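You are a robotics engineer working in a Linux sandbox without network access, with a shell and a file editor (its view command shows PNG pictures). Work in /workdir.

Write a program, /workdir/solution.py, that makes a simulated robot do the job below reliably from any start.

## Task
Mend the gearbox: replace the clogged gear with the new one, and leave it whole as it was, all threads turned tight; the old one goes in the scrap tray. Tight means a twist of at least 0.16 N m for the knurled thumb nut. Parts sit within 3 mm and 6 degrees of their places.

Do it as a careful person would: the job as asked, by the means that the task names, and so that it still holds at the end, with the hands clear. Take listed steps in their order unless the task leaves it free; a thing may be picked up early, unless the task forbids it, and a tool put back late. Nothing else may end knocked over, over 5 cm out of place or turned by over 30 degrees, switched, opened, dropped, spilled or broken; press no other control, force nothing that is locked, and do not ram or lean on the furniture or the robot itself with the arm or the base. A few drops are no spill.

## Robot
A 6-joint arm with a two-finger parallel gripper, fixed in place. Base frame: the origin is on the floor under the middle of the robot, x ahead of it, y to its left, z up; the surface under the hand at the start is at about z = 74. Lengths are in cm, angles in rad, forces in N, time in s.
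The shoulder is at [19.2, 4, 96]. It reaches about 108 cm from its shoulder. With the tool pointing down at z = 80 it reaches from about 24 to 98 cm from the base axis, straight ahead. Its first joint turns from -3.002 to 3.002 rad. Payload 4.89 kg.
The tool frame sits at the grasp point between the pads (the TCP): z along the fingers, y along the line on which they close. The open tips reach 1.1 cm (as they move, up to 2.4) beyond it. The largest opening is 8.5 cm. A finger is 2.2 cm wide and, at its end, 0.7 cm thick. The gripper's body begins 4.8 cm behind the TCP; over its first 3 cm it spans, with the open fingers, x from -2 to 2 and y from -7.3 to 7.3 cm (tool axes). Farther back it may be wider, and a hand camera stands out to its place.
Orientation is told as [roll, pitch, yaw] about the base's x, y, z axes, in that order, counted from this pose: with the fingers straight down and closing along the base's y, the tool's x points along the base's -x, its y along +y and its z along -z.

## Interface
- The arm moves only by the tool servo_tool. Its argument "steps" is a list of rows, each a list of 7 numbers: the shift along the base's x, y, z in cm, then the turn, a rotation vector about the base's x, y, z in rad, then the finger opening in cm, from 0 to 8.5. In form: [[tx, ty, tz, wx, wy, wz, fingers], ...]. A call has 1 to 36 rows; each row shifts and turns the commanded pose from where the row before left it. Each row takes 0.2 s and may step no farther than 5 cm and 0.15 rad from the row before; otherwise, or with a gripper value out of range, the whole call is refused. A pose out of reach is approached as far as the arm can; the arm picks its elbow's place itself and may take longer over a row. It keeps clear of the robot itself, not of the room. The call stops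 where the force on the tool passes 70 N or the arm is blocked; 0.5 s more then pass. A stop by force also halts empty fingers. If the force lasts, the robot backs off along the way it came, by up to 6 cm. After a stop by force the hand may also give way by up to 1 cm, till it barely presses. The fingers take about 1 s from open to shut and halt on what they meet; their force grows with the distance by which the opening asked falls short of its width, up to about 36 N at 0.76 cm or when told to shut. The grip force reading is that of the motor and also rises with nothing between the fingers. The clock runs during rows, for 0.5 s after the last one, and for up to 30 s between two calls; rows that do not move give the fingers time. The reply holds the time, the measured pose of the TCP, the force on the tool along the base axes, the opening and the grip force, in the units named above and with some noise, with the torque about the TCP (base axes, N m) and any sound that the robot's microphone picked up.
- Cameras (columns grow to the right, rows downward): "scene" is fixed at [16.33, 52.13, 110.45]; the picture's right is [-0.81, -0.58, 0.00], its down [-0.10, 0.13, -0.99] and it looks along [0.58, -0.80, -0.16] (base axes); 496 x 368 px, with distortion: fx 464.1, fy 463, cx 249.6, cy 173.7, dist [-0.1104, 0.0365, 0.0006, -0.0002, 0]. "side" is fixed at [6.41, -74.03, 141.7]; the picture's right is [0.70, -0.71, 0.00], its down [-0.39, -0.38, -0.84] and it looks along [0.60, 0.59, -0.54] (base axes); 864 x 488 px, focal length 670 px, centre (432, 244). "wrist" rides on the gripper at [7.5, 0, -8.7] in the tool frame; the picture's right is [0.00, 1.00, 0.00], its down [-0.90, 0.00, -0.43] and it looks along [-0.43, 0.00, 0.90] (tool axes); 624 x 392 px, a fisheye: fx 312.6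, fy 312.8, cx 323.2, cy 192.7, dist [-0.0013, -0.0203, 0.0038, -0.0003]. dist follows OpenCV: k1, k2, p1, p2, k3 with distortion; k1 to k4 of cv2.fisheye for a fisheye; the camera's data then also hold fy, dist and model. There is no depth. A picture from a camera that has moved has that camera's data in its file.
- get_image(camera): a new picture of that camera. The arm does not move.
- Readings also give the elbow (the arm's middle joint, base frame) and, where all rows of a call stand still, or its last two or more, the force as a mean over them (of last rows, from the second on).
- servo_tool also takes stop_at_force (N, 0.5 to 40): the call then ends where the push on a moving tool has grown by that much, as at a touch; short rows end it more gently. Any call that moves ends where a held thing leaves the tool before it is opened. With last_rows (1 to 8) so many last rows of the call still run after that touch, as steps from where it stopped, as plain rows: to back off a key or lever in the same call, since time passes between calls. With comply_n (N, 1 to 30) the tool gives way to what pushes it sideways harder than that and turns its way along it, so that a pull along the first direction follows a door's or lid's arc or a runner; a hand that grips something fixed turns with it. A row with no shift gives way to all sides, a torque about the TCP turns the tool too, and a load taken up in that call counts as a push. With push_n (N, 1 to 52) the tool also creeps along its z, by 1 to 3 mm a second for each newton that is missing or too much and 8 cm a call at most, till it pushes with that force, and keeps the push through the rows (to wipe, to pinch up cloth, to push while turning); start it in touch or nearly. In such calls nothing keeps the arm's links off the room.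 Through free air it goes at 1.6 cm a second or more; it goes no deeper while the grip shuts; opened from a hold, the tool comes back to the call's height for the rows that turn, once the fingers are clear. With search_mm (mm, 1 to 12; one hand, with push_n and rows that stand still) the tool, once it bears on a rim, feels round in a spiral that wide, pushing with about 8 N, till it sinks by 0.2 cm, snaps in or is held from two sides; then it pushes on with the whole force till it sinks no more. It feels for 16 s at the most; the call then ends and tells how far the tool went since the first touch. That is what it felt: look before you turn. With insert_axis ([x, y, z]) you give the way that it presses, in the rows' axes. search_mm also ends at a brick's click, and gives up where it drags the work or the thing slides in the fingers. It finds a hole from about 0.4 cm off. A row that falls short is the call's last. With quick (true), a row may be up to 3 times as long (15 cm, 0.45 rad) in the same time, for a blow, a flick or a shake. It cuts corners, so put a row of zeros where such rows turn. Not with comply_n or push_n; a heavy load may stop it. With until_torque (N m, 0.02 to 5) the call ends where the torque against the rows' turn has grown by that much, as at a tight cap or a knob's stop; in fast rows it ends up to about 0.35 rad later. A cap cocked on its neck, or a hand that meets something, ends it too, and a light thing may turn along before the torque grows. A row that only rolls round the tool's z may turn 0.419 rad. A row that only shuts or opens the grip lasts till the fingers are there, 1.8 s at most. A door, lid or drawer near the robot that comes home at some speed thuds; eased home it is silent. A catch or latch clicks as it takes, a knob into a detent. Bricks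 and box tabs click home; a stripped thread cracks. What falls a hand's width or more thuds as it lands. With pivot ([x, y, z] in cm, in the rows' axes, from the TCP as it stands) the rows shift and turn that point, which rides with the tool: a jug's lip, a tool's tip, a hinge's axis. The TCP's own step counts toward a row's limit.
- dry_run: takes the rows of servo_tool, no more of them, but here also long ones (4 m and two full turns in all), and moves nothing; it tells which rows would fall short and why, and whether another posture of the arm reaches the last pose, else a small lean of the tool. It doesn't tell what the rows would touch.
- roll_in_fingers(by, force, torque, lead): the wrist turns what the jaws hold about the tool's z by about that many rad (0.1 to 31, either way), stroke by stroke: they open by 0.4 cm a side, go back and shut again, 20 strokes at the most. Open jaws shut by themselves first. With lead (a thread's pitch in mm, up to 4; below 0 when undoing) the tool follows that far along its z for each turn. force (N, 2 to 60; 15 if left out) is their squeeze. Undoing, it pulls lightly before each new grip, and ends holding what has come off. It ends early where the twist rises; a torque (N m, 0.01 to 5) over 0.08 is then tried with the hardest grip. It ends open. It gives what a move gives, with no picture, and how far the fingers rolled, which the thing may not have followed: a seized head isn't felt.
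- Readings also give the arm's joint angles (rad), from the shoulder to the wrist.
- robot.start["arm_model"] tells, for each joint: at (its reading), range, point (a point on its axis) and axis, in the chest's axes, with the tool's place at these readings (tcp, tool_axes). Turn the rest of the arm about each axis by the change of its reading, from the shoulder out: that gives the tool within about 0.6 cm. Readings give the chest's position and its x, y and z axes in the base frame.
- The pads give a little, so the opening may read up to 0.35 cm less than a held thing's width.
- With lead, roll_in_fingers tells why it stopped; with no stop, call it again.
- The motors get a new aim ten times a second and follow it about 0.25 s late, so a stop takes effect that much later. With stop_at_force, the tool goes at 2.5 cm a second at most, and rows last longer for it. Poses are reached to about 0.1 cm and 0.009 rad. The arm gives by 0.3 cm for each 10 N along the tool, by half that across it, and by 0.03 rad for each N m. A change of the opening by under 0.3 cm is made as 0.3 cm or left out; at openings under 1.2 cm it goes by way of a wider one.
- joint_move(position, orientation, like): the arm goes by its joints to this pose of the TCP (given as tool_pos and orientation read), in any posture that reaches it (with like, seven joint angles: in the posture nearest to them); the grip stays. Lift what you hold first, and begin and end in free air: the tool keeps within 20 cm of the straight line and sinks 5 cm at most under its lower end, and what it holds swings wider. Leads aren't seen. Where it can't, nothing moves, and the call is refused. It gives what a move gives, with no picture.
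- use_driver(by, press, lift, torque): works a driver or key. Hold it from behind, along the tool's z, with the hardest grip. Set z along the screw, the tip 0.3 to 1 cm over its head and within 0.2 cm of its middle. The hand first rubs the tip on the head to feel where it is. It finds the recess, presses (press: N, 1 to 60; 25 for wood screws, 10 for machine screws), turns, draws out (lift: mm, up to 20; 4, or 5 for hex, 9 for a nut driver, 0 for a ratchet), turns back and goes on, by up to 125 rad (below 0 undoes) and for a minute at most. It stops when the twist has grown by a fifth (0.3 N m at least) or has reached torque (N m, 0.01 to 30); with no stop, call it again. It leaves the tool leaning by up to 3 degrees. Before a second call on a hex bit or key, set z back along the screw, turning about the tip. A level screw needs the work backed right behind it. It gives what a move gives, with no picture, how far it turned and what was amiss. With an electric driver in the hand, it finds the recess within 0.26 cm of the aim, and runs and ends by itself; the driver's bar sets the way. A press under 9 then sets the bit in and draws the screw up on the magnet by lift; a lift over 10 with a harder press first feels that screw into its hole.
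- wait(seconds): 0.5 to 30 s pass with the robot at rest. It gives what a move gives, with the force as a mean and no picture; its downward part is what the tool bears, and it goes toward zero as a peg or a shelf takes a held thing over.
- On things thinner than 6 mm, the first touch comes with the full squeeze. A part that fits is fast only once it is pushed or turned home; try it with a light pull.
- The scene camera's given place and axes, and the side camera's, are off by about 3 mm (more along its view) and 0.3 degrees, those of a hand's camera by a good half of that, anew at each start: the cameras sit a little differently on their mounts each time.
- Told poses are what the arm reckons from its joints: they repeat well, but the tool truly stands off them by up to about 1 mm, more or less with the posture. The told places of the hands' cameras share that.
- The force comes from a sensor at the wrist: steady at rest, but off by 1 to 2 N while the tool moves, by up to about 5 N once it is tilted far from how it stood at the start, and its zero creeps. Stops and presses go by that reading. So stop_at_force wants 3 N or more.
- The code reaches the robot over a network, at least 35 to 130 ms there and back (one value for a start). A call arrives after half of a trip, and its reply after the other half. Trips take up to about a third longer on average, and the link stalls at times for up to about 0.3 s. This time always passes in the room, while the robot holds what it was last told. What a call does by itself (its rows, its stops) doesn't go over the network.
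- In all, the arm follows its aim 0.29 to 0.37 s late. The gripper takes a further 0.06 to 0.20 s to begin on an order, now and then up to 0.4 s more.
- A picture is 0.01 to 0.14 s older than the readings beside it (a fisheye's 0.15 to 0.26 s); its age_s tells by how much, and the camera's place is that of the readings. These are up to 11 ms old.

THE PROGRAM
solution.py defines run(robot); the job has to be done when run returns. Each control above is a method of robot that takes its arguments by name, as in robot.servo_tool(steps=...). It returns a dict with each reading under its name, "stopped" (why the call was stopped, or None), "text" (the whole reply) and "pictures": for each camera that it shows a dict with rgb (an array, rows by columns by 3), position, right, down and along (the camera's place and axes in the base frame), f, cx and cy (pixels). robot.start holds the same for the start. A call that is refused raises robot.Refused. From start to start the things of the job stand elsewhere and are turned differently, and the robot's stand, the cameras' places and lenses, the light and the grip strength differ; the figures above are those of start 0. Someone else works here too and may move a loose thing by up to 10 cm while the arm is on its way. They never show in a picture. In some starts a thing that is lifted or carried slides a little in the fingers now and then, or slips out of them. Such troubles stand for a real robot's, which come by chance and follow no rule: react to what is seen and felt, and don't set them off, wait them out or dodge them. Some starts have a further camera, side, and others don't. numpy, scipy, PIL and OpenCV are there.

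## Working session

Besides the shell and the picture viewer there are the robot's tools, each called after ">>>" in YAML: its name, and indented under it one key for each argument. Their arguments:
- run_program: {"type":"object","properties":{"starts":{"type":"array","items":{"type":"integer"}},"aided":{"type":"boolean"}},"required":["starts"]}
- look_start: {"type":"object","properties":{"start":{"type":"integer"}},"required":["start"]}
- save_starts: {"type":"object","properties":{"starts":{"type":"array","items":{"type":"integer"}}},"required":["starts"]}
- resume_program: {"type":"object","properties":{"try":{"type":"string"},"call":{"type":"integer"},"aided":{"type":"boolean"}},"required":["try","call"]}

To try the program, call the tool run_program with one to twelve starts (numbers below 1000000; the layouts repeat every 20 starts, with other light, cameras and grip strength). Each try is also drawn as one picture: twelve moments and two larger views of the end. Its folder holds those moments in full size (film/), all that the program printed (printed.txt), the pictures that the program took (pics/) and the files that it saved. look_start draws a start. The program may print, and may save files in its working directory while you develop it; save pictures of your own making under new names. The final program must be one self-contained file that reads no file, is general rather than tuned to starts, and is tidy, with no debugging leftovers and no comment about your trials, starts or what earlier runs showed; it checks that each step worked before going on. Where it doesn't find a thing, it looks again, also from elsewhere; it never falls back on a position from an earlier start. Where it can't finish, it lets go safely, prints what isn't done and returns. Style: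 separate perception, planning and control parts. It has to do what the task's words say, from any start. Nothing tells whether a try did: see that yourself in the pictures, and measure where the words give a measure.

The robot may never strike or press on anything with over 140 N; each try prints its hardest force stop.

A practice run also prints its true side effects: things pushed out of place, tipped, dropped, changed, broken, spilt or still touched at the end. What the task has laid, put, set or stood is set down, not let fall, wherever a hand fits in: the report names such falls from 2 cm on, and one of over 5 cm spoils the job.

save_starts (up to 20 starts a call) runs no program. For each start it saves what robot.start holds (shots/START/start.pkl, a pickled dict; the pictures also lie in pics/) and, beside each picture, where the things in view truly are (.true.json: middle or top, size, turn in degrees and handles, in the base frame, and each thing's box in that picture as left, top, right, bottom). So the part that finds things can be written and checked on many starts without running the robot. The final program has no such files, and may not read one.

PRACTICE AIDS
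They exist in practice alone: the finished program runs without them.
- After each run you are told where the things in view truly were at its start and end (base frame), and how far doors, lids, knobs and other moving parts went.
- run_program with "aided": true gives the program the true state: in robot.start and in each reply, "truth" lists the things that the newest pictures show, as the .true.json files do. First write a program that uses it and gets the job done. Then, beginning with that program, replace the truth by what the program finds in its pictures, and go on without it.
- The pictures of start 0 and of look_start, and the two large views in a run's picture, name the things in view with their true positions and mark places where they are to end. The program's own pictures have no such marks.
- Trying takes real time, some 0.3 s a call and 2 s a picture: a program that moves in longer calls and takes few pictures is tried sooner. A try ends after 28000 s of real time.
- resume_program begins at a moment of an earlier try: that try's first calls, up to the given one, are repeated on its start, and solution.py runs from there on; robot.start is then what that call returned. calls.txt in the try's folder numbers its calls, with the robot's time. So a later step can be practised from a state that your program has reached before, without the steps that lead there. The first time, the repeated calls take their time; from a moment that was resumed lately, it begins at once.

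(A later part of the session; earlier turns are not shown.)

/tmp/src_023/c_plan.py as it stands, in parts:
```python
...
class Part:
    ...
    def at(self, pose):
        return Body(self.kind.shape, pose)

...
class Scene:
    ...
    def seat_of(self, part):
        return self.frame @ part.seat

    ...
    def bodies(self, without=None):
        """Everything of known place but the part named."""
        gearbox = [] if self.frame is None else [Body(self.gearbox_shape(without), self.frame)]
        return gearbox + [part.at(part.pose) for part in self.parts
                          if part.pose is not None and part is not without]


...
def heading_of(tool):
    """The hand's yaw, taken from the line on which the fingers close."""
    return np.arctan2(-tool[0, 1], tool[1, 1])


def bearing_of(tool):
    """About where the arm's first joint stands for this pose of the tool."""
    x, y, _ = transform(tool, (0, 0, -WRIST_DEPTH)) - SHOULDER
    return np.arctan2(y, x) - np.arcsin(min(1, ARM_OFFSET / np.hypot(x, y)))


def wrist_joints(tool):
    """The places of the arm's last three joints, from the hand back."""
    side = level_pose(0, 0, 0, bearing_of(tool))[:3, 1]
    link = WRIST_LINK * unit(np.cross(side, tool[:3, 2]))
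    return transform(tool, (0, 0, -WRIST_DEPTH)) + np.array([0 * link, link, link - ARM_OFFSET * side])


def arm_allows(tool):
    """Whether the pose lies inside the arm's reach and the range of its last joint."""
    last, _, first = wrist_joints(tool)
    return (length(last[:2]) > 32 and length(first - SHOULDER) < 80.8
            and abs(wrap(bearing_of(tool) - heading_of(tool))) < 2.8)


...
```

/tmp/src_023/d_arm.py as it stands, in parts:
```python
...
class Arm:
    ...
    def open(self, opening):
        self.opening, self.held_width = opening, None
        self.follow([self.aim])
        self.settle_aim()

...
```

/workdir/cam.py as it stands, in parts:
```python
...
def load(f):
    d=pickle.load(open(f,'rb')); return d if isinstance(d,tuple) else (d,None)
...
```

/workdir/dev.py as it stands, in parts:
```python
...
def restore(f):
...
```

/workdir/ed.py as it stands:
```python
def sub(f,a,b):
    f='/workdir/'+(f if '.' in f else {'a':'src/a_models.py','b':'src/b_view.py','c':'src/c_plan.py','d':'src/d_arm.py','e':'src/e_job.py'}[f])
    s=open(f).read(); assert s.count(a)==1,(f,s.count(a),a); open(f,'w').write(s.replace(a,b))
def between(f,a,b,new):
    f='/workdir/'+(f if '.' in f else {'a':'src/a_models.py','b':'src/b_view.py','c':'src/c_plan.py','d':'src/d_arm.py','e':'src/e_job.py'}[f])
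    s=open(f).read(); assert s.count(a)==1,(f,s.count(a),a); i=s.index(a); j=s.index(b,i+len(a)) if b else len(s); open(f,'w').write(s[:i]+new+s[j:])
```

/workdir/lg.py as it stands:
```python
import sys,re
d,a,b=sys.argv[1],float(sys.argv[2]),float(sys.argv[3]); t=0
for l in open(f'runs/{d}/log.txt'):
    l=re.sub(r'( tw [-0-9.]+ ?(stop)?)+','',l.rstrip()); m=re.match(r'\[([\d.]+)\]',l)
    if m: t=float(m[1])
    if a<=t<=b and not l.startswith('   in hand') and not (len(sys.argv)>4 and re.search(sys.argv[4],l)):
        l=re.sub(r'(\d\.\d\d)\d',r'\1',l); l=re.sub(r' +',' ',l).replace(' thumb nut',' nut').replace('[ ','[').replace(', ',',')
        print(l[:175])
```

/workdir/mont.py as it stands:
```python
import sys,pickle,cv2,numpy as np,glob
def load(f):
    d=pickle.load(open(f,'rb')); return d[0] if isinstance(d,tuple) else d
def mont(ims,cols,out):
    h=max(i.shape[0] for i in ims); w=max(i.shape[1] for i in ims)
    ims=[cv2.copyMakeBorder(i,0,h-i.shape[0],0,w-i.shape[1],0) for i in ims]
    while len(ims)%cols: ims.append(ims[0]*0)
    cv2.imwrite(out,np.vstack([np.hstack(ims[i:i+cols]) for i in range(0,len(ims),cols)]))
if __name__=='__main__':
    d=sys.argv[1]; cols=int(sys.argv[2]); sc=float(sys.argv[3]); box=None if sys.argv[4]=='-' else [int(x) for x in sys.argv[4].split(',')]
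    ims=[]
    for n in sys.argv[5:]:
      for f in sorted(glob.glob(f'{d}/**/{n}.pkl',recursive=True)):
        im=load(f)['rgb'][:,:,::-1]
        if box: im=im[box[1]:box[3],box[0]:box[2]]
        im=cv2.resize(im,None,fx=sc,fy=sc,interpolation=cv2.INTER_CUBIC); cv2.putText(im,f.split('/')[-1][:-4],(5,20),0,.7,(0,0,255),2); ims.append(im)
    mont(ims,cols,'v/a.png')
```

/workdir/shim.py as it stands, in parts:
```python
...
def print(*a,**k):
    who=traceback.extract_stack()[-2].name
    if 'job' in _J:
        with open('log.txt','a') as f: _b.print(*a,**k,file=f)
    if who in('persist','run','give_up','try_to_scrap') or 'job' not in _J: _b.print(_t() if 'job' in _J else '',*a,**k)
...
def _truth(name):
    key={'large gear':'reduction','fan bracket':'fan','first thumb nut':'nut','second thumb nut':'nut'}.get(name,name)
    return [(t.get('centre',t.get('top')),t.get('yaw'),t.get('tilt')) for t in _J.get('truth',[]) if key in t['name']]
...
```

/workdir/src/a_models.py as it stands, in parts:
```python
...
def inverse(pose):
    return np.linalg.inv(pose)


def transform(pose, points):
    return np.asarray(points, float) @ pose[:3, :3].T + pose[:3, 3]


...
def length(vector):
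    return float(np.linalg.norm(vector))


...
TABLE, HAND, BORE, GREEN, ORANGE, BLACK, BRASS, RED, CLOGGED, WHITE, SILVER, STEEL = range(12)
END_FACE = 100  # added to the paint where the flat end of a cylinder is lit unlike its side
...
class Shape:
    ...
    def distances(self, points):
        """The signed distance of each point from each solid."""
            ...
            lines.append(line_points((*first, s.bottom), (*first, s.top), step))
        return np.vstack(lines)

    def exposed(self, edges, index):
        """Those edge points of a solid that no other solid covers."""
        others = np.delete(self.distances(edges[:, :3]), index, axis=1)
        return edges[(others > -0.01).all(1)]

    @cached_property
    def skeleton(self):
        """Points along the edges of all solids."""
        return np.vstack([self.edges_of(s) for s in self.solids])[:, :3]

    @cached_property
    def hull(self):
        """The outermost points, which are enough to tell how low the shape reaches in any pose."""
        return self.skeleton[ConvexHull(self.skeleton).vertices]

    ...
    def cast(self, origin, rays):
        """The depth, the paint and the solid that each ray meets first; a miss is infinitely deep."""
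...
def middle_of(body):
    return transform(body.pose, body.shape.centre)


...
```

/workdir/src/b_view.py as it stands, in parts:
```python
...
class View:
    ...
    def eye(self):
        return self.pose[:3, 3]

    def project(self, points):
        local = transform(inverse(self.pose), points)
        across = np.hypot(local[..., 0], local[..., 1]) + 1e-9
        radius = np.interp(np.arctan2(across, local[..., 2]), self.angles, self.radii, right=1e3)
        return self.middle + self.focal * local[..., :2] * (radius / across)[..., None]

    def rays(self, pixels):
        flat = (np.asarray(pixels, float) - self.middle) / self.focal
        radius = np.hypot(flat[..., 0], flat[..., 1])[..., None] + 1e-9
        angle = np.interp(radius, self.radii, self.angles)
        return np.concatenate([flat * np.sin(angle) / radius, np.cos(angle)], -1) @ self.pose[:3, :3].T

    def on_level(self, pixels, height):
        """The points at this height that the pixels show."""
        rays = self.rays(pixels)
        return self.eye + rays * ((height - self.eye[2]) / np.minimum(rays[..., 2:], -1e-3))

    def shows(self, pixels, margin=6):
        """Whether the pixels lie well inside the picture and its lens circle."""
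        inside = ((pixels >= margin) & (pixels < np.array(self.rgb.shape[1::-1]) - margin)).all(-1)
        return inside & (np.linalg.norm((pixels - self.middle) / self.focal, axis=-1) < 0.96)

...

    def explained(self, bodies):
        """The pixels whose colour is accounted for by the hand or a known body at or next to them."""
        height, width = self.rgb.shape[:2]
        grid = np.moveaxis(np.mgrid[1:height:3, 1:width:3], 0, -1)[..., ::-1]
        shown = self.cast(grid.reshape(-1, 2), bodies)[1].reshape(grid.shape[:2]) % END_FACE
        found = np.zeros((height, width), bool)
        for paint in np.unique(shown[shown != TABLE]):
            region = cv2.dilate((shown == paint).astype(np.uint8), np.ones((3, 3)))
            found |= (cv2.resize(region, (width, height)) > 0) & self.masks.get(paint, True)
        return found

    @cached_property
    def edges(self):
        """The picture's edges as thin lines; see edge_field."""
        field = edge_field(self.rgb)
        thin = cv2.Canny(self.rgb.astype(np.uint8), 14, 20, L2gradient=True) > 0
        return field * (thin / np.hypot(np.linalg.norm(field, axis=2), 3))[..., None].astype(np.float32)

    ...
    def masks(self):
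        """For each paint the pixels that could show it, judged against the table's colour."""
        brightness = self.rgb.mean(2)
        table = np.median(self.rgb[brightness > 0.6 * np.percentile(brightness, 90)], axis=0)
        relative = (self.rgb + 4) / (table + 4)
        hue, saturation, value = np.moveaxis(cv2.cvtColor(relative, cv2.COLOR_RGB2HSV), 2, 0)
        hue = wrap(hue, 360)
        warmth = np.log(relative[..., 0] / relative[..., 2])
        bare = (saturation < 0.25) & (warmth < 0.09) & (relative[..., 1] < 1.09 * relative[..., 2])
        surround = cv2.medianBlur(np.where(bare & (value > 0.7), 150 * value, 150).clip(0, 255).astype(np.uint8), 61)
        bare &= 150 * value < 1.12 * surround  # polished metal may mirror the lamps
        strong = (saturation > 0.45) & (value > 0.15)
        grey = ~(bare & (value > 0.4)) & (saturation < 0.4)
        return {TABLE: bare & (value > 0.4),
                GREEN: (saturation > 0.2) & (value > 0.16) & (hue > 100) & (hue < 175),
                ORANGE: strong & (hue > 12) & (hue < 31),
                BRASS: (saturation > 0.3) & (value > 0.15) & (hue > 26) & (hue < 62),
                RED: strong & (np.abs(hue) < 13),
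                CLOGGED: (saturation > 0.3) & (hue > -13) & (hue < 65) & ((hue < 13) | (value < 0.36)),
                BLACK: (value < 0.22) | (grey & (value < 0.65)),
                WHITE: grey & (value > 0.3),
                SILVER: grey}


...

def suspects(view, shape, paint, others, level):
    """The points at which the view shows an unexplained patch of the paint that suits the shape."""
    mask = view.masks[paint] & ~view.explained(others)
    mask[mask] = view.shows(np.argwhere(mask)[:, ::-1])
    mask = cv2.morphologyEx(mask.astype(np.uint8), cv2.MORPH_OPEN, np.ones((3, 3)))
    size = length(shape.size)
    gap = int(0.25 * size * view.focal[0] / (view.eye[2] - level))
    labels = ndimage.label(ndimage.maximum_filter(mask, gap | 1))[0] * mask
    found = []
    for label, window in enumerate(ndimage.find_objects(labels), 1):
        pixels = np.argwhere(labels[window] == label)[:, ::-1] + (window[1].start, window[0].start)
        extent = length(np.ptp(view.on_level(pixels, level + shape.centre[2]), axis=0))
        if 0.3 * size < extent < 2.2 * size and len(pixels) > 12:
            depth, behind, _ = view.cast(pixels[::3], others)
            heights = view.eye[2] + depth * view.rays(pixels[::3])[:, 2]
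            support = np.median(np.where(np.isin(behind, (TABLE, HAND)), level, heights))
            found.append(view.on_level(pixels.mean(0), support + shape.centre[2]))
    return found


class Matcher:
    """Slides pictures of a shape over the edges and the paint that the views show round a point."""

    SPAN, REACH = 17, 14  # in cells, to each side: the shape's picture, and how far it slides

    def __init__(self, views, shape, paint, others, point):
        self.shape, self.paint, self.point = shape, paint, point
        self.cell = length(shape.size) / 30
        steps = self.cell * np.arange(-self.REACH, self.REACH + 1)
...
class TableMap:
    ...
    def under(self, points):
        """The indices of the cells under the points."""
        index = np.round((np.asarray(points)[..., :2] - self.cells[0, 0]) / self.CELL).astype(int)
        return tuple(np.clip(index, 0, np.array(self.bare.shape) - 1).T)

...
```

```bash
cd /workdir; python3 - <<'E'
from dev import *
s,v,st=restore('runs/024_start3/s16.pkl')
print(st['tool'],st['aim'],wrist_joints(st['tool']),arm_allows(st['tool']),bearing_of(st['tool']),heading_of(st['tool']))
E
python3 lg.py 024_start18 270 330 | cut -c1-170; echo; python3 lg.py 024_start16 0 3000 | grep -n -A40 "fit the filament guide" | head -70 | cut -c1-170
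```

```text
[[-0.314 -0.785  0.534 46.52 ]
 [-0.395  0.62   0.678 10.06 ]
 [-0.863  0.002 -0.504 80.98 ]
 [ 0.     0.     0.     1.   ]] [[-0.313 -0.785  0.534 46.52 ]
 [-0.395  0.619  0.678 10.04 ]
 [-0.863  0.001 -0.504 80.98 ]
 [ 0.     0.     0.     1.   ]] [[33.591 -6.354 93.189]
 [26.099  0.208 94.078]
 [17.269 -9.871 94.078]] True -0.7193626939334066 0.9024536644571334
[272.0] touch(3.5) at [58.5,4.45,78.13] left 2.34 [-0.9,0.1,1.0]
 p7 confirm: d [-0.05 0.01 0. ] w [0. 0. 0.00] e 0.86 c 0.73
[274.6] located first nut [58.50 4.45 75.27] yaw -0.00 tilt 0.00 [([53.4,-21.5,75.2],-103.0,0),([58.4,4.4,75.2],-109.0,0)]
[274.6] == s04 take off the fan bracket
[285.8] grip 4.0 40.2 miss [-0.02 0.00 0.01 ]
 p8 on_seat large gear: d [0. 0. 0.] w [0. 0. 0.] e 0.00 c 0.00 [([63.0,-10.0,82.4],-90.0,0)]
 p8 on_seat gear cover: d [0.01 0.04 1.03 ] w [-0.00 0.00 0.00] e 0.94 c 0.92 [([63.0,-9.9,83.7],-90.0,0)]
[290.2] touch(4) at [63.0,-9.86,86.26] left 0.02 [-1.2,0.2,1.2]
take off the fan bracket: the gear cover came up with it
[292.6] == s05 take off the fan bracket
[298.5] grip 4.0 41.0 miss [0.00 -0.00 -0.01 ]
 p9 on_seat large gear: d [0. 0. 0.] w [0. 0. 0.] e 0.00 c 0.00 [([63.0,-10.0,82.4],-90.0,0)]
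 p9 on_seat gear cover: d [0.02 0.04 -0.02] w [-0.00 0. 0.00] e 0.91 c 0.96 [([63.0,-9.9,82.6],-90.0,0)]
[312.8] touch(3.5) at [60.04,15.97,76.55] left 2.01 [-1.6,0.5,0.6]
 p10 confirm: d [-0.00 0.00 -0. ] w [0. 0. -0.00] e 0.93 c 0.94
[315.6] located fan bracket [60.04 15.97 74.71] yaw -0.00 tilt 0.00 [([60.0,15.9,74.7],-90.0,0)]
[315.6] == s06 take off the gear cover
[328.3] grip 5.39 39.7 miss [0.01 0.01 -0.04 ]
 p11 on_seat filament guide: d [-0.02 -0.02 0.10] w [-0.00 -0. 0.00] e 0.91 c 0.72 [([63.0,-10.7,80.7],-90.0,0)]
 p11 on_seat large gear: d [0. 0. 0.] w [0. 0. 0.] e 0.00 c 0.00 [([63.0,-10.0,82.4],-90.0,0)]

147:[1097.8] == s21 fit the filament guide
148- p75 confirm: d [-0.03 -0.00 -0. ] w [-0. 0.00 -0.00] e 0.96 c 0.98
149-[1103.4] located filament guide [38.02 -7.52 74.85] yaw -0.00 tilt 0.00 [([38.1,-7.5,74.9],-90.0,0)]
150-[1113.5] grip 2.81 40.6 miss [-0.00 -0.01 -0.02]
151- p76 in_fingers: d [-0.03 -0.00 0.03] w [0. 0.00 -0.00] e 0.97 c 0.98
152-[1132.5] touch(4) at [65.5,-10.01,82.73] left 0.54 [-0.8,-1.2,-0.2]
153- p77 on_seat filament guide: d [0.01 -0.05 0.01] w [0.00 0.00 -0.00] e 0.94 c 0.97 [([63.0,-10.7,80.7],-90.0,0)]
154-[1137.2] == s22 fit the large gear
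155- p78 confirm: d [0.07 -0.01 -0. ] w [-0. 0. 0.] e 0.89 c 0.94
156-[1142.9] located large gear [45.51 -18.01 74.86] yaw -0.00 tilt 0.00 [([45.5,-18.0,74.9],-90.0,0)]
157-[1149.2] grip 1.8 40.7 miss [0.00 0.04 0.09 ]
158-fit the large gear: injected
159-[1161.6] DROP large gear at [63.06,-9.91,91.54] None of: [3.31,-2.61] chest position: [-0.0,0.01,95.99] chest axes: [[1.0,0.0,0.0],[0.0,1.0,0.0],[0.0,0.0,1.0]]
160-[1163.2] == s23 fit the large gear
161- p79 on_seat large gear: d [0.01 -0.06 0.15] w [0.00 0.00 0. ] e 0.33 c 0.21 [([74.0,-29.7,74.9],164.0,180)]
162- p80 leads large gear: [[62.9,-8.0,80.7],[65.1,-12.1,80.7],[62.0,-30.7,74.9],[74.0,-30.0,74.9]] [([74.0,-29.7,74.9],164.0,180)]
163- p85 anyhow 3 views at [61.76 -29.93 74.86]: None cpu 3
164- p86 leads large gear: [[61.7,-30.7,74.9],[74.2,-30.1,74.9]] [([74.0,-29.7,74.9],164.0,180)]
165- p89 anyhow 3 views at [72.72 -30.58 74.86]: [74.00 -29.75 74.86] yaw 1.66 tilt 3.14 e 0.96 c 0.91 cpu 4
166-[1238.8] located large gear [74.00 -29.75 74.86] yaw 1.66 tilt 3.14 [([74.0,-29.7,74.9],164.0,180)]
167-[1262.9] grip 5.04 39.5 miss [0.04 0.00 0.03]
168-[1264.3] free grasp large gear w 5.05 lean 0.79 heading -1.84 -> tilt 1.23 lean 1.13
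169-[1284.7] touch(3.5) at [42.76,-14.68,77.24] left 2.08 [-0.6,0.5,-0.6]
170- p90 leads large gear: [[42.4,-15.5,74.9],[27.0,7.4,74.9],[27.0,-40.6,74.9],[67.4,-70.3,74.9]] [([42.4,-15.5,74.9],-23.0,0)]
171- p93 anyhow 3 views at [42.20 -15.47 74.86]: [42.43 -15.49 74.97] yaw 0.00 tilt 0.01 e 0.92 c 0.93 cpu 3
172-[1319.3] located large gear [42.43 -15.49 74.97] yaw 0.00 tilt 0.01 [([42.4,-15.5,74.9],-23.0,0)]
173-[1334.7] grip 1.8 40.9 miss [0.01 -0.03 -0.01]
174- p94 in_fingers: d [0.01 0.00 -0.03] w [-0. 0.00 0. ] e 0.86 c 0.78
175-[1347.9] touch(4) at [63.06,-9.96,84.82] left 0.68 [-0.6,-0.7,-0.7]
176- p95 on_seat large gear: d [0.02 0.01 0.01] w [0. -0.00 0. ] e 0.91 c 0.93 [([63.0,-10.0,82.4],-23.0,0)]
177-[1352.1] == s24 fit the gear cover
178- p96 confirm: d [0.01 -0.01 -0. ] w [0. 0.00 0.00] e 0.94 c 0.99
179-[1357.5] located gear cover [46.12 4.70 75.05] yaw 2.78 tilt 0.00 [([46.1,4.7,75.1],-110.0,0)]
180-[1368.5] grip 5.4 39.6 miss [0.04 -0.03 0.08]
181- p97 in_fingers: d [0.03 0.01 -0.11] w [0. 0.00 0.00] e 0.98 c 0.99
182-[1383.9] touch(4) at [63.1,-9.99,85.02] left 0.68 [-0.4,-0.6,-0.2]
183- p98 on_seat gear cover: d [0.03 -0.05 -0.00] w [0.00 0.00 0.00] e 0.91 c 0.98 [([63.0,-10.0,82.6],-90.0,0)]
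184-[1388.2] == s25 fit the fan bracket
185- p99 confirm: d [0.03 -0.02 -0. ] w [0. 0. -0.] e 0.94 c 0.93
186-[1393.7] located fan bracket [60.07 7.79 74.66] yaw 3.14 tilt 0.00 [([60.0,7.8,74.7],-90.0,0)]
187-[1399.5] grip 4.01 41.2 miss [-0.02 -0.01 0.02 ]
```

```bash
cd /workdir; grep -h "open first" runs/024_start*/printed.txt; python3 lg.py 024_start16 520 800 'on_seat|pull' | cut -c1-170 | head -48
```

```text
[1173.9] take off the filament guide: it had to be drawn into the open first
[723.0] take off the filament guide: it had to be drawn into the open first
[783.2] take off the filament guide: it had to be drawn into the open first
[843.9] take off the filament guide: it had to be drawn into the open first
[359.9] take off the fan bracket: it had to be drawn into the open first
[1053.7] fit the fan bracket: it had to be drawn into the open first
[1111.8] fit the fan bracket: it had to be drawn into the open first
[535.3] located fan bracket [60.03 7.81 74.66] yaw 3.14 tilt 0.00 [([60.0,7.8,74.7],-90.0,0)]
[535.3] == s09 take off the gear cover
[553.6] grip 5.4 39.5 miss [0.00 0.02 0.00]
take off the gear cover: injected
[570.2] DROP gear cover at [45.08,2.5,80.87] None of: [3.31,-2.61] chest position: [-0.0,0.01,95.99] chest axes: [[1.0,0.0,0.0],[0.0,1.0,0.0],[0.0,0.0,1.0]]
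[571.4] == s10 take off the gear cover
 p31 leads gear cover: [[46.0,5.1,75.0]] [([46.1,4.7,75.1],-110.0,0)]
 p34 anyhow 3 views at [45.86 4.90 75.04]: [46.11 4.71 75.05] yaw 2.78 tilt 0.00 e 0.88 c 0.99 cpu 6
[598.0] located gear cover [46.11 4.71 75.05] yaw 2.78 tilt 0.00 [([46.1,4.7,75.1],-110.0,0)]
[598.0] == s11 take off the large gear
[616.5] grip 1.8 40.4 miss [0.00 -0.00 0.06]
[633.1] touch(3.5) at [45.53,-18.01,77.28] left 2.09 [0.0,-0.9,-0.4]
 p36 confirm: d [0.03 -0.01 -0. ] w [-0. 0. 0.] e 0.94 c 0.94
[635.9] located large gear [45.51 -18.01 74.86] yaw -0.00 tilt 0.00 [([45.5,-18.0,74.9],-90.0,0)]
[635.9] == s12 take off the filament guide
[648.8] grip 2.81 40.3 miss [0.01 -0.02 0.13 ]
take off the filament guide: injected
[661.2] DROP filament guide at [65.42,-10.0,91.66] None of: [3.31,-2.61] chest position: [-0.0,0.01,95.99] chest axes: [[1.0,0.0,0.0],[0.0,1.0,0.0],[0.0,0.0,1.0]]
[662.3] == s13 take off the filament guide
 p39 leads filament guide: [[61.4,-20.4,74.9]] [([61.3,-20.8,74.9],-90.0,0)]
 p42 anyhow 3 views at [60.89 -20.33 74.85]: [61.22 -20.81 74.85] yaw 0.01 tilt 0.00 e 0.94 c 0.98 cpu 11
[691.0] located filament guide [61.22 -20.81 74.85] yaw 0.00 tilt 0.00 [([61.3,-20.8,74.9],-90.0,0)]
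 p43 confirm: d [0.03 -0.01 -0. ] w [-0. 0.00 0. ] e 0.97 c 0.97
[709.8] located filament guide [61.26 -20.82 74.85] yaw 0.00 tilt 0.00 [([61.3,-20.8,74.9],-90.0,0)]
[716.8] touch(4) at [61.32,-20.83,78.13] left 1.26 [0.3,-1.0,-0.2]
take off the filament guide: it had to be drawn into the open first
[724.3] == s14 take off the filament guide
 p44 leads filament guide: [[61.8,-20.4,74.9]] [([61.8,-20.9,74.9],-89.0,0)]
 p47 anyhow 3 views at [61.36 -20.39 74.85]: [61.71 -20.88 74.85] yaw 0.01 tilt 0.00 e 0.96 c 0.98 cpu 13
[751.3] located filament guide [61.71 -20.88 74.85] yaw 0.01 tilt 0.00 [([61.8,-20.9,74.9],-89.0,0)]
 p48 confirm: d [0.05 0.02 -0. ] w [-0. 0.00 -0.00] e 0.98 c 0.98
[770.2] located filament guide [61.76 -20.85 74.85] yaw 0.00 tilt 0.00 [([61.8,-20.9,74.9],-89.0,0)]
[777.0] touch(4) at [61.75,-20.88,78.13] left 1.27 [-0.1,-0.9,-0.6]
take off the filament guide: it had to be drawn into the open first
[784.5] == s15 take off the filament guide
 p49 leads filament guide: [[61.9,-20.4,74.9]] [([61.9,-20.9,74.9],-89.0,0)]
 p52 anyhow 3 views at [61.47 -20.39 74.85]: [61.79 -20.87 74.85] yaw 0.01 tilt 0.00 e 0.97 c 0.98 cpu 11
```

```bash
cd /workdir; python3 lg.py 024_start0 1120 1215 'on_seat|pull|confirm|anyhow' | cut -c1-150;echo; python3 lg.py 024_start2 300 420 'on_seat|pull|confirm|anyhow' | cut -c1-150; echo;  python3 lg.py 024_start2 1000 1190 'on_seat|pull|confirm|anyhow' | cut -c1-150; grep -m1 felt runs/024_start[02]/log.txt | cut -c1-100
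```

```text
[1134.8] located filament guide [65.82 -23.91 74.87] yaw 0.26 tilt 3.14 [([65.9,-23.9,74.9],105.0,180)]
[1153.8] located filament guide [65.83 -23.88 74.87] yaw 0.26 tilt 3.14 [([65.9,-23.9,74.9],105.0,180)]
[1167.8] touch(4) at [65.82,-23.92,77.98] left 1.09 [-0.9,-0.9,0.1]
take off the filament guide: it had to be drawn into the open first
[1175.1] == s15 take off the filament guide
 p92 leads filament guide: [[72.6,-24.6,74.9]] [([72.5,-23.8,74.9],105.0,180)]
[1201.4] located filament guide [72.44 -23.84 74.87] yaw 0.26 tilt 3.14 [([72.5,-23.8,74.9],105.0,180)]
 p96 spot filament guide: [72.78 -24.50 74.00] yaw -2.87 tilt 0.00 e 0.67 c 0.84

[300.4] == s05 take off the fan bracket
 p9 leads fan bracket: [[59.6,8.2,74.7],[77.4,51.2,74.7]] [([59.9,8.1,74.7],-93.0,0)]
[326.3] located fan bracket [58.94 2.31 74.70] yaw 0.03 tilt 0.00 [([58.8,2.3,74.7],-88.0,0)]
[341.2] located fan bracket [58.95 2.28 74.70] yaw 0.03 tilt 0.00 [([58.8,2.3,74.7],-88.0,0)]
[353.7] touch(4) at [59.02,2.31,77.8] left 1.08 [0.8,-0.3,0.3]
take off the fan bracket: it had to be drawn into the open first
[361.2] == s06 take off the fan bracket
 p14 leads fan bracket: [[58.5,2.5,74.7],[62.5,-8.3,80.5],[76.1,51.6,74.7]] [([58.7,2.3,74.7],-88.0,0)]
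[391.2] located fan bracket [58.82 2.36 74.70] yaw -3.10 tilt 0.00 [([58.7,2.3,74.7],-88.0,0)]
[391.2] == s07 take off the gear cover
[410.9] grip 5.41 36.8 miss [-0.00 0.00 -0.07]

[1003.6] located gear cover [42.97 -16.46 75.09] yaw -0.00 tilt 0.00 [([42.8,-16.4,75.1],-90.0,0)]
[1010.0] grip 5.41 36.9 miss [0.05 0.00 0.11]
 p63 in_fingers: d [0.01 0. -0.1 ] w [0. 0.00 -0.00] e 0.98 c 0.99
[1025.5] touch(4) at [63.24,-9.96,85.1] left 0.72 [-0.1,-0.7,0.6]
[1029.9] == s18 fit the fan bracket
[1035.0] located fan bracket [58.83 2.35 74.70] yaw -3.10 tilt 0.00 [([58.7,2.3,74.7],-88.0,0)]
[1047.4] touch(4) at [58.86,2.39,77.8] left 1.08 [0.3,-1.0,-0.2]
fit the fan bracket: it had to be drawn into the open first
[1054.8] == s19 fit the fan bracket
 p66 leads fan bracket: [[58.5,2.6,74.7],[62.5,-8.3,80.5],[76.2,51.6,74.7]] [([58.6,2.5,74.7],-88.0,0)]
[1084.7] located fan bracket [58.76 2.47 74.70] yaw -3.10 tilt 0.00 [([58.6,2.5,74.7],-88.0,0)]
[1105.5] touch(4) at [58.85,2.5,77.82] left 1.1 [1.2,-0.3,0.4]
fit the fan bracket: it had to be drawn into the open first
[1113.2] == s20 fit the fan bracket
 p70 leads fan bracket: [[58.9,3.4,74.7],[79.1,51.0,74.7]] [([59.1,3.2,74.7],-87.0,0)]
[1142.9] located fan bracket [59.23 3.23 74.70] yaw 0.04 tilt 0.00 [([59.1,3.2,74.7],-87.0,0)]
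[1162.6] grip 4.0 37.1 miss [0.00 0.01 -0.00]
 p74 in_fingers: d [0.07 -0.01 -0.08] w [0. -0.00 0.00] e 0.81 c 0.97
[1175.1] touch(4) at [63.11,-9.94,86.27] left 0.64 [1.0,-0.5,1.1]
[1179.5] == s21 fit the first nut
[1184.6] located first nut [48.46 -6.47 75.26] yaw -0.00 tilt 0.00 [([53.4,-21.4,75.2],-103.0,0),([48.4,-6.5,75.2],-107.0,0)]
[1189.9] grip 2.36 37.5 miss [-0.01 -0.03 -0.04]
 p77 in_fingers: d [0.00 -0.02 0.10] w [-0. 0.01 0. ] e 0.93 c 0.90
runs/024_start0/log.txt:[38.9] felt 74.01 [ 63.019 -14.944  74.01 ] yaw 0.002 tilt 0.000 [ 0.027  0.
runs/024_start2/log.txt:[39.6] felt 74.03 [63.124 -9.985 74.031] yaw 0.002 tilt 0.001 [-0.11  -0.185
```

```bash
cd /workdir; cp -r src /tmp/src_024; cp t8.py t8_old.py; cat ed.py; (time python3 t8.py '024*' 4) 2>&1 | cut -c1-900
```

```text
def sub(f,a,b):
    f='/workdir/'+(f if '.' in f else {'a':'src/a_models.py','b':'src/b_view.py','c':'src/c_plan.py','d':'src/d_arm.py','e':'src/e_job.py'}[f])
    s=open(f).read(); assert s.count(a)==1,(f,s.count(a),a); open(f,'w').write(s.replace(a,b))
def between(f,a,b,new):
    f='/workdir/'+(f if '.' in f else {'a':'src/a_models.py','b':'src/b_view.py','c':'src/c_plan.py','d':'src/d_arm.py','e':'src/e_job.py'}[f])
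    s=open(f).read(); assert s.count(a)==1,(f,s.count(a),a); i=s.index(a); j=s.index(b,i+len(a)) if b else len(s); open(f,'w').write(s[:i]+new+s[j:])
82 pictures
nut hit 44 miss 1 ['024_start0/p041.pkl'] false 157 [('start0/p005', (1.0, -1.0, 12.0)), ('start0/p049', (17.0, -13.0, 1.0)), ('start0/p081', (-0.0, 1.0, 7.0)), ('start1/p017', (0.0, -28.0, 2.0)), ('start1/p057', (37.0, 56.0, 1.0)), ('start17/p035', (-22.0, -7.0, 1.0)), ('start18/p003', (3.0, -1.0, 11.0)), ('start19/p026', (-36.0, -29.0, 1.0)), ('start24/p006', (1.0, -30.0, 1.0)), ('start24/p030', (8.0, 8.0, 1.0)), ('start24/p062', (7.0, -7.0, 1.0)), ('start27/p005', (5.0, -23.0, 1.0)), ('start3/p020', (-12.0, -13.0, 1.0)), ('start30/p027', (-11.0, -17.0, 1.0)), ('start32/p042', (1.0, -29.0, 3.0))]
reduction hit 8 miss 0 [] false 143 [('start0/p005', (-36.0, -3.0, 1.0)), ('start0/p041', (-36.0, -39.0, 1.0)), ('start0/p069', (1.0, -30.0, 2.0)), ('start0/p097', (17.0, -15.0, 1.0)), ('start1/p045', (34.0, -60.0, 1.0)), ('start16/p124', (24.0, -24.0, 1.0)), ('start17/p055', (1.0, -32.0, 1.0)), ('start19/p026', (-36.0, -30.0, 1.0)), ('start2/p061', (1.0, -28.0, 1.0)), ('start24/p022', (3.0, -1.0, 11.0)), ('start24/p086', (1.0, -33.0, 2.0)), ('start27/p029', (6.0, -23.0, 1.0)), ('start3/p032', (6.0, -24.0, 1.0)), ('start30/p039', (21.0, 15.0, 1.0)), ('start32/p042', (20.0, 6.0, 1.0))]

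real	0m12.659s
user	0m11.784s
sys	0m1.124s
```

```bash
cd /workdir; cat > t11.py <<'E'
"""recall of leads for a part that is being sought (pose unknown), false leads per picture"""
from dev import *
import collections
KEY={'large gear':'reduction','fan bracket':'fan','first thumb nut':'nut','second thumb nut':'nut'}
hit=collections.Counter(); miss=collections.defaultdict(list); false=collections.Counter(); N=collections.Counter(); seen=collections.Counter(); fl=collections.defaultdict(list)
for f in sorted(sum([glob.glob(f'runs/{p}/p*.pkl') for p in sys.argv[1].split(',')],[])):
    st=pickle.load(open(f,'rb'))[1]
    if st['held'] or st['frame'] is None or 'locate' not in st['caller']: continue
    nm=[n for n,p in st['parts'].items() if p['pose'] is None and not p['mounted'] and n in st['step']]
    if not nm or (len(sys.argv)>2 and sys.argv[2] not in nm[0]): continue
    seen[f[:-9],nm[0]]+=1
    if seen[f[:-9],nm[0]]>30: continue
    s,v,st=restore(f); q=[x for x in s.parts if x.name==nm[0]][0]; key=KEY.get(q.name,q.name); B=s.bodies(without=q)
    known=[x.middle for x in s.parts if x.pose is not None]+[middle_of(x.at(s.seat_of(x))) for x in s.parts if x.mounted]
    tr=[np.array(t['centre']) for t in st['truth'] if key in t['name'] and 'centre' in t]
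    tr=[t for t in tr if key!='nut' or all(length(t-k)>.7 for k in known)]
    L=[p for p in suspects(v,q.kind.shape,q.kind.paint,B,s.level) if s.map.skyline[s.map.under(p)]<5]; N[key]+=1
    for t in tr:
        pts=t+np.array([[0,0,0],[.8,0,0],[-.8,0,0],[0,.8,0],[0,-.8,0]])
        if not v.shows(v.project(t[None]),25)[0] or (v.cast(v.project(pts),B)[0]<length(t-v.eye)-.5).any() or length(t-v.eye)>45: continue
        if any(length((p-t)[:2])<3 for p in L): hit[key]+=1
        else: miss[key].append(f[5:-4].replace('_start','/'))
    F=[p for p in L if not any(length((p-t)[:2])<4 for t in tr)]; false[key]+=len(F); fl[key]+=[(f[5:-4].replace('_start','/'),*np.round(p-s.frame[:3,3]).astype(int).tolist()) for p in F]
for k in N: print(k,'pics',N[k],'hit',hit[k],'miss',len(miss[k]),' '.join(miss[k][:24]),'false',false[k])
pickle.dump(fl,open('/tmp/fl.pkl','wb'))
E
time python3 t11.py '022*,023*,024*'
```

```text
clogged gear pics 41 hit 24 miss 7 022/13/p027 022/13/p028 022/13/p029 022/13/p030 022/13/p032 022/13/p033 024/3/p026 false 24
nut pics 203 hit 157 miss 9 024/0/p018 024/24/p009 024/24/p010 024/24/p016 024/24/p020 024/24/p022 024/24/p024 024/24/p030 024/24/p036 false 257
filament guide pics 77 hit 75 miss 1 024/2/p029 false 3
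gear cover pics 40 hit 40 miss 0  false 0
fan pics 35 hit 35 miss 0  false 28
reduction pics 53 hit 41 miss 0  false 67
new gear pics 116 hit 56 miss 9 024/0/p110 024/17/p046 024/32/p026 024/32/p027 024/32/p028 024/32/p032 024/32/p039 024/32/p040 024/32/p044 false 31
real	0m40.214s
user	0m38.785s
sys	0m1.545s
```

```bash
cd /workdir; python3 - <<'E'
from ed import *
between('b','    def explained(self, bodies):','    @cached_property\n    def edges','''    def explained(self, bodies):
        """The pixels whose colour is accounted for by the table, the hand or a body at or next to them."""
        height, width = self.rgb.shape[:2]
        grid = np.moveaxis(np.mgrid[1:height:3, 1:width:3], 0, -1)[..., ::-1]
        shown = self.cast(grid.reshape(-1, 2), bodies)[1].reshape(grid.shape[:2]) % END_FACE

        def near(region, cells):
            return cv2.resize(cv2.dilate(region.astype(np.uint8), disc(cells)), (width, height)) > 0

        # Polished metal mirrors the table, but its outline gives it away.
        outlines = (np.linalg.norm(self.edges, axis=2) > 0.97) & ~near(shown != TABLE, 5)
        found = np.zeros((height, width), bool)
        for paint in np.unique(shown):
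            found |= near(shown == paint, 3) & self.masks.get(paint, True)
        return found & (cv2.morphologyEx(outlines.astype(np.uint8), cv2.MORPH_CLOSE, disc(21)) == 0)

''')
sub('b','''                SILVER: grey}
''','''                SILVER: saturation < 0.4}


def disc(diameter):
    steps = np.arange(diameter) - diameter // 2
    return (np.hypot(steps, steps[:, None]) < diameter / 2).astype(np.uint8)
''')
between('b','def suspects(','class Matcher','''def patches(mask, thinnest, gap):
    """The pixels of each patch in a mask; thin streaks are left out, and gaps are bridged."""
    mask = cv2.morphologyEx(mask.astype(np.uint8), cv2.MORPH_OPEN, disc(max(3, int(thinnest) | 1)))
    labels = ndimage.label(ndimage.maximum_filter(mask, int(gap) | 1))[0] * mask
    return [np.argwhere(labels[window] == label)[:, ::-1] + (window[1].start, window[0].start)
            for label, window in enumerate(ndimage.find_objects(labels), 1)]


def suspects(view, shape, paint, others, level):
    """The points at which the view shows an unexplained patch of the paint that suits the shape."""
    mask = view.masks[paint] & ~view.explained(others)
    mask[mask] = view.shows(np.argwhere(mask)[:, ::-1])
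    size = length(shape.size)
    span = size * view.focal[0] / (view.eye[2] - level)
    found = []
    for pixels in patches(mask, 0, 0.25 * span) + patches(mask, 0.12 * span, 0):
        extent = length(np.ptp(view.on_level(pixels, level + shape.centre[2]), axis=0))
        if 0.3 * size < extent < 2.2 * size and len(pixels) > 12:
            depth, behind, _ = view.cast(pixels[::3], others)
            heights = view.eye[2] + depth * view.rays(pixels[::3])[:, 2]
            support = np.median(np.where(np.isin(behind, (TABLE, HAND)), level, heights))
            point = view.on_level(pixels.mean(0), support + shape.centre[2])
            if all(length(point - other) > 0.4 * size for other in found):
                found.append(point)
    return found


''')
E
time python3 t11.py '022*,023*,024*'; python3 - <<'E'
from dev import *
ims=[]
for d,k in (('024_start24',9),('024_start24',16),('024_start0',18),('024_start0',26)):
    s,v,st=restore(f'runs/{d}/p{k:03d}.pkl'); im=v.raw[:,:,::-1].astype(np.uint8).copy()
    q=[x for x in s.parts if x.name in st['step']][0]
    m=v.masks[SILVER]&~v.explained(s.bodies(without=q)); im2=im.copy(); im2[m]=(255,0,255)
    for p in suspects(v,q.kind.shape,q.kind.paint,s.bodies(without=q),s.level): cv2.circle(im2,tuple(v.project(p).astype(int)),12,(0,0,255),2)
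    ims.append(im2)
mont(ims,2,'/tmp/a.png')
E
```

```text
clogged gear pics 41 hit 24 miss 7 022/13/p027 022/13/p028 022/13/p029 022/13/p030 022/13/p032 022/13/p033 024/3/p026 false 51
nut pics 203 hit 158 miss 8 024/24/p008 024/24/p009 024/24/p010 024/24/p016 024/24/p021 024/24/p024 024/24/p030 024/24/p036 false 447
filament guide pics 77 hit 75 miss 1 024/2/p029 false 6
gear cover pics 40 hit 40 miss 0  false 0
fan pics 35 hit 35 miss 0  false 28
reduction pics 53 hit 41 miss 0  false 82
new gear pics 116 hit 56 miss 9 024/0/p110 024/17/p046 024/32/p026 024/32/p027 024/32/p028 024/32/p032 024/32/p039 024/32/p040 024/32/p044 false 37
real	0m54.439s
user	0m55.609s
sys	0m1.271s
```

View /tmp/a.png

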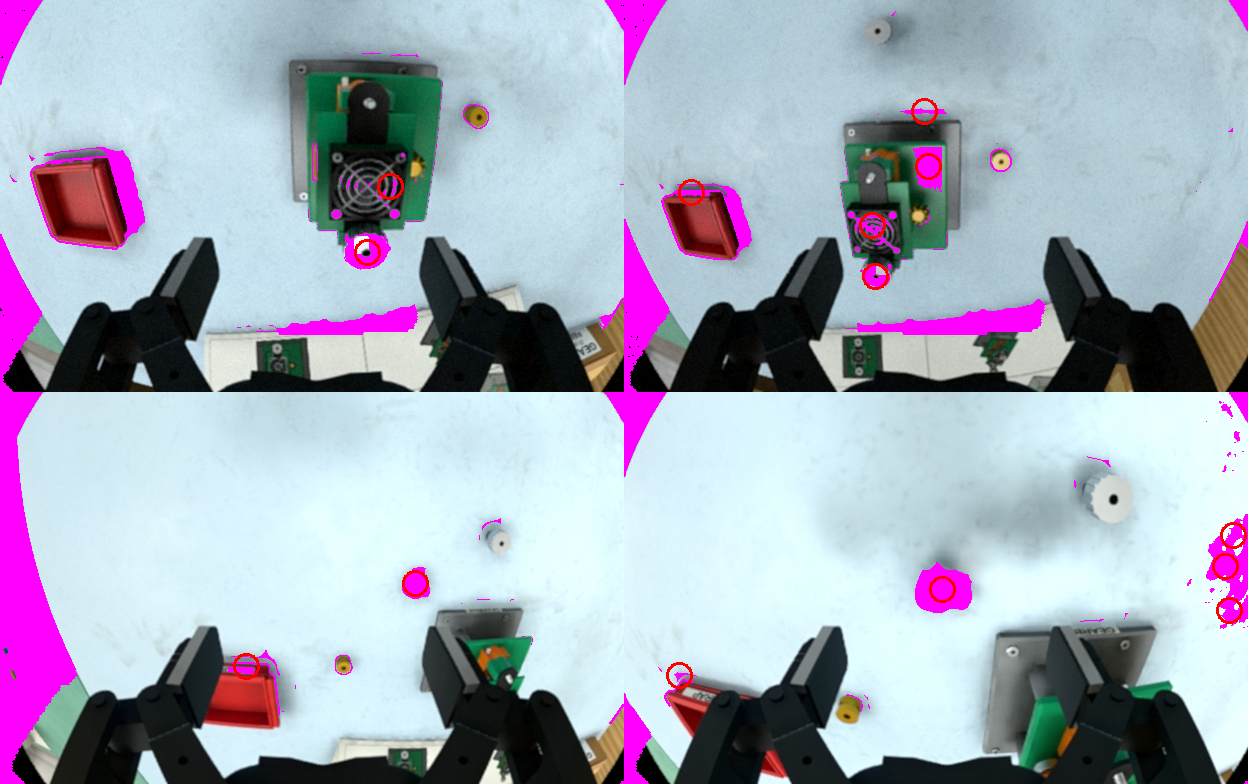

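```bash
cd /workdir; python3 - <<'E'
from ed import *
sub('b','> 0.97) & ~near','> 0.99) & ~near')
between('b','def suspects(','class Matcher','''def resting_points(view, pixel, height, others, level):
    """Where along a pixel's ray a thing of this middle height may rest: on a body, and on the table."""
    line = np.linspace(view.eye, view.on_level(pixel, level + height), 150)
    gaps = np.min([np.full(len(line), np.inf)]
                  + [other.shape.distances(transform(inverse(other.pose), line)).min(1) for other in others], axis=0)
    return [*line[gaps < height][:1], *line[-1:][[gaps.min() > -0.2]]]


def suspects(view, shape, paint, others, level):
    """The points at which the view shows an unexplained patch of the paint that suits the shape."""
    mask = view.masks[paint] & ~view.explained(others)
    mask[mask] = view.shows(np.argwhere(mask)[:, ::-1])
    size = length(shape.size)
    span = size * view.focal[0] / (view.eye[2] - level)
    found = []
    for pixels in patches(mask, 0, 0.25 * span) + patches(mask, 0.12 * span, 0):
        for point in resting_points(view, pixels.mean(0), shape.centre[2], others, level) if len(pixels) > 12 else []:
            extent = length(np.ptp(view.on_level(pixels, point[2]), axis=0))
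            if 0.3 * size < extent < 2 * size and all(length(point - other) > 0.4 * size for other in found):
                found.append(point)
    return found


''')
sub('b','''    return [np.argwhere(labels[window] == label)[:, ::-1] + (window[1].start, window[0].start)
            for label, window in enumerate(ndimage.find_objects(labels), 1)]
''','''    found = [np.argwhere(labels[window] == label)[:, ::-1] + (window[1].start, window[0].start)
             for label, window in enumerate(ndimage.find_objects(labels), 1)]
    return [pixels for pixels in found if len(pixels) > 12]
''')
sub('b',"level) if len(pixels) > 12 else []:","level):")
E
time python3 t11.py '022*,023*,024*'; python3 - <<'E'
import pickle
fl=pickle.load(open('/tmp/fl.pkl','rb'))
for k in ('nut','clogged gear'): print(k,' '.join(f'{a}:{x},{y},{z}' for a,x,y,z in fl[k][::len(fl[k])//28]))
E
```

```text
clogged gear pics 41 hit 24 miss 7 022/13/p027 022/13/p028 022/13/p029 022/13/p030 022/13/p032 022/13/p033 024/3/p026 false 97
nut pics 203 hit 166 miss 0  false 434
filament guide pics 77 hit 75 miss 1 024/2/p029 false 6
gear cover pics 40 hit 40 miss 0  false 0
fan pics 35 hit 35 miss 0  false 26
reduction pics 53 hit 41 miss 0  false 85
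new gear pics 116 hit 56 miss 9 024/0/p110 024/17/p046 024/32/p026 024/32/p027 024/32/p028 024/32/p032 024/32/p039 024/32/p040 024/32/p044 false 37
nut 022/12/p006:1,-28,3 022/15/p054:12,59,1 022/15/p065:1,-29,1 022/4/p007:2,-33,1 022/8/p039:6,58,1 023/12/p004:-1,-1,12 023/12/p009:1,-30,1 023/12/p014:6,-23,4 023/12/p021:5,-22,2 023/12/p026:1,-28,1 023/12/p030:2,-28,1 024/0/p020:5,-35,4 024/0/p027:1,-29,3 024/0/p032:4,1,12 024/0/p037:-1,-1,12 024/16/p009:1,-26,1 024/16/p020:2,-27,1 024/16/p115:0,-30,3 024/17/p008:1,-32,2 024/17/p018:-35,-27,1 024/19/p012:2,-33,1 024/24/p010:10,-1,1 024/24/p016:1,-30,1 024/24/p021:5,-23,1 024/24/p027:12,-59,1 024/24/p034:8,-35,4 024/24/p037:5,-4,6 024/3/p074:-2,-1,12 024/3/p085:0,-28,3
clogged gear 022/13/p019:2,-24,3 022/13/p019:6,-23,1 022/13/p021:3,-23,2 022/13/p021:2,-29,1 022/13/p023:3,-23,3 022/13/p030:12,-25,1 022/13/p034:11,-25,3 022/13/p034:11,-30,1 022/13/p035:2,-35,1 022/13/p035:10,-24,3 022/13/p035:11,-37,1 022/13/p036:2,-35,1 022/13/p037:9,-22,1 022/13/p037:5,-24,3 022/15/p018:1,-35,1 022/15/p020:1,-30,3 022/15/p021:0,-26,1 022/15/p021:2,-39,1 022/15/p021:11,-29,4 022/15/p022:0,-25,1 022/15/p022:11,-35,1 024/0/p103:4,-24,3 024/0/p103:7,-23,1 024/18/p022:11,-23,1 024/18/p025:10,-24,4 024/18/p026:11,-26,1 024/18/p028:10,-27,1 024/27/p025:5,-24,3 024/27/p025:9,-23,1 024/3/p026:10,-24,3 024/3/p028:5,-23,1 024/3/p028:13,-35,1 024/3/p030:11,-23,1
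real	0m52.149s
user	0m53.063s
sys	0m1.435s
```

```bash
cd /workdir; python3 - <<'E'
from dev import *
ims=[]
for d,k,nm in (('022_start13',27,'clogged'),('022_start13',30,'clogged'),('024_start3',26,'clogged'),('024_start0',110,'new gear'),('024_start17',46,'new gear'),('024_start2',29,'guide')):
    s,v,st=restore(f'runs/{d}/p{k:03d}.pkl'); im=v.raw[:,:,::-1].astype(np.uint8).copy()
    t=[np.array(t['centre']) for t in st['truth'] if nm in t['name']][0]; print(d,k,t,st['caller'][-3:])
    cv2.circle(im,tuple(v.project(t).astype(int)),20,(255,0,255),1)
    ims.append(cv2.resize(im,None,fx=.8,fy=.8))
mont(ims,3,'/tmp/a.png')
E
```

```text
022_start13 27 [ 73.6 -35.2  75.3] ['g', 'locate', 'look']
022_start13 30 [ 73.6 -35.2  75.3] ['g', 'locate', 'look']
024_start3 26 [ 58.5 -50.4  75.1] ['confirm', 'close_view', 'look']
024_start0 110 [ 63.4 -29.9  74.7] ['g', 'locate', 'look']
024_start17 46 [ 67.5 -27.   74.7] ['g', 'locate', 'look']
024_start2 29 [ 62.  -12.8  83.7] ['inspect', 'close_view', 'look']
```

View /tmp/a.png

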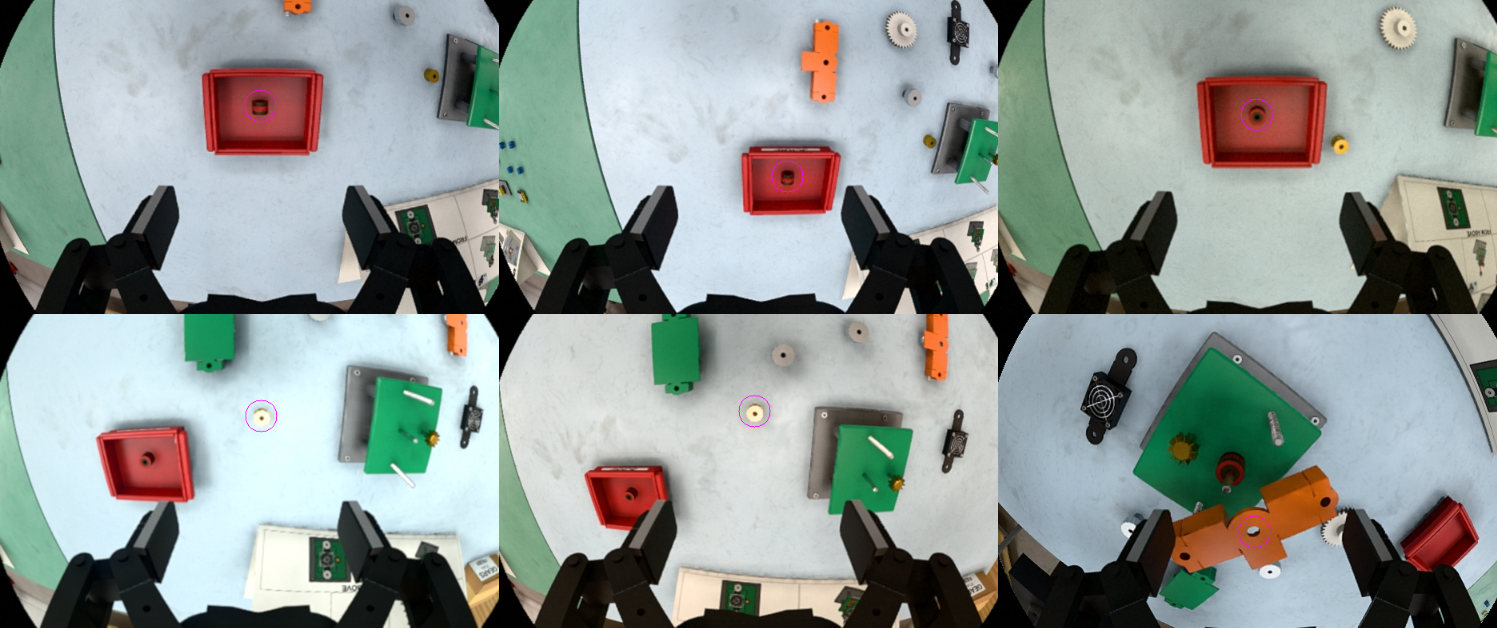

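```bash
cd /workdir; python3 - <<'E'
from dev import *
ims=[]
L=[('022_start13',27),('022_start13',30),('024_start3',26),('024_start0',110),('024_start17',46)]
for d in ('024_start18','024_start19','024_start27','024_start30','024_start16'):
    L.append((d,len(glob.glob(f'runs/{d}/p[0-9]*.pkl'))))
for d,k in L:
    s,v,st=restore(f'runs/{d}/p{k:03d}.pkl'); im=v.raw[:,:,::-1].astype(np.uint8).copy()
    t=[np.array(t['centre']) for t in st['truth'] if 'clogged' in t['name']][0]; q=s.stack[0]
    m=v.masks[CLOGGED]&~v.explained(s.bodies(without=q)); im2=im.copy(); im2[m]=(255,0,255); im2[np.linalg.norm(v.edges,axis=2)>.97]=(0,255,0)
    x,y=np.clip(v.project(t).astype(int),60,(560,330))
    ims.append(cv2.resize(np.vstack([im[y-60:y+60,x-60:x+60],im2[y-60:y+60,x-60:x+60]]),None,fx=2,fy=2))
mont(ims,5,'/tmp/a.png')
E
```

```text
(no output)
```

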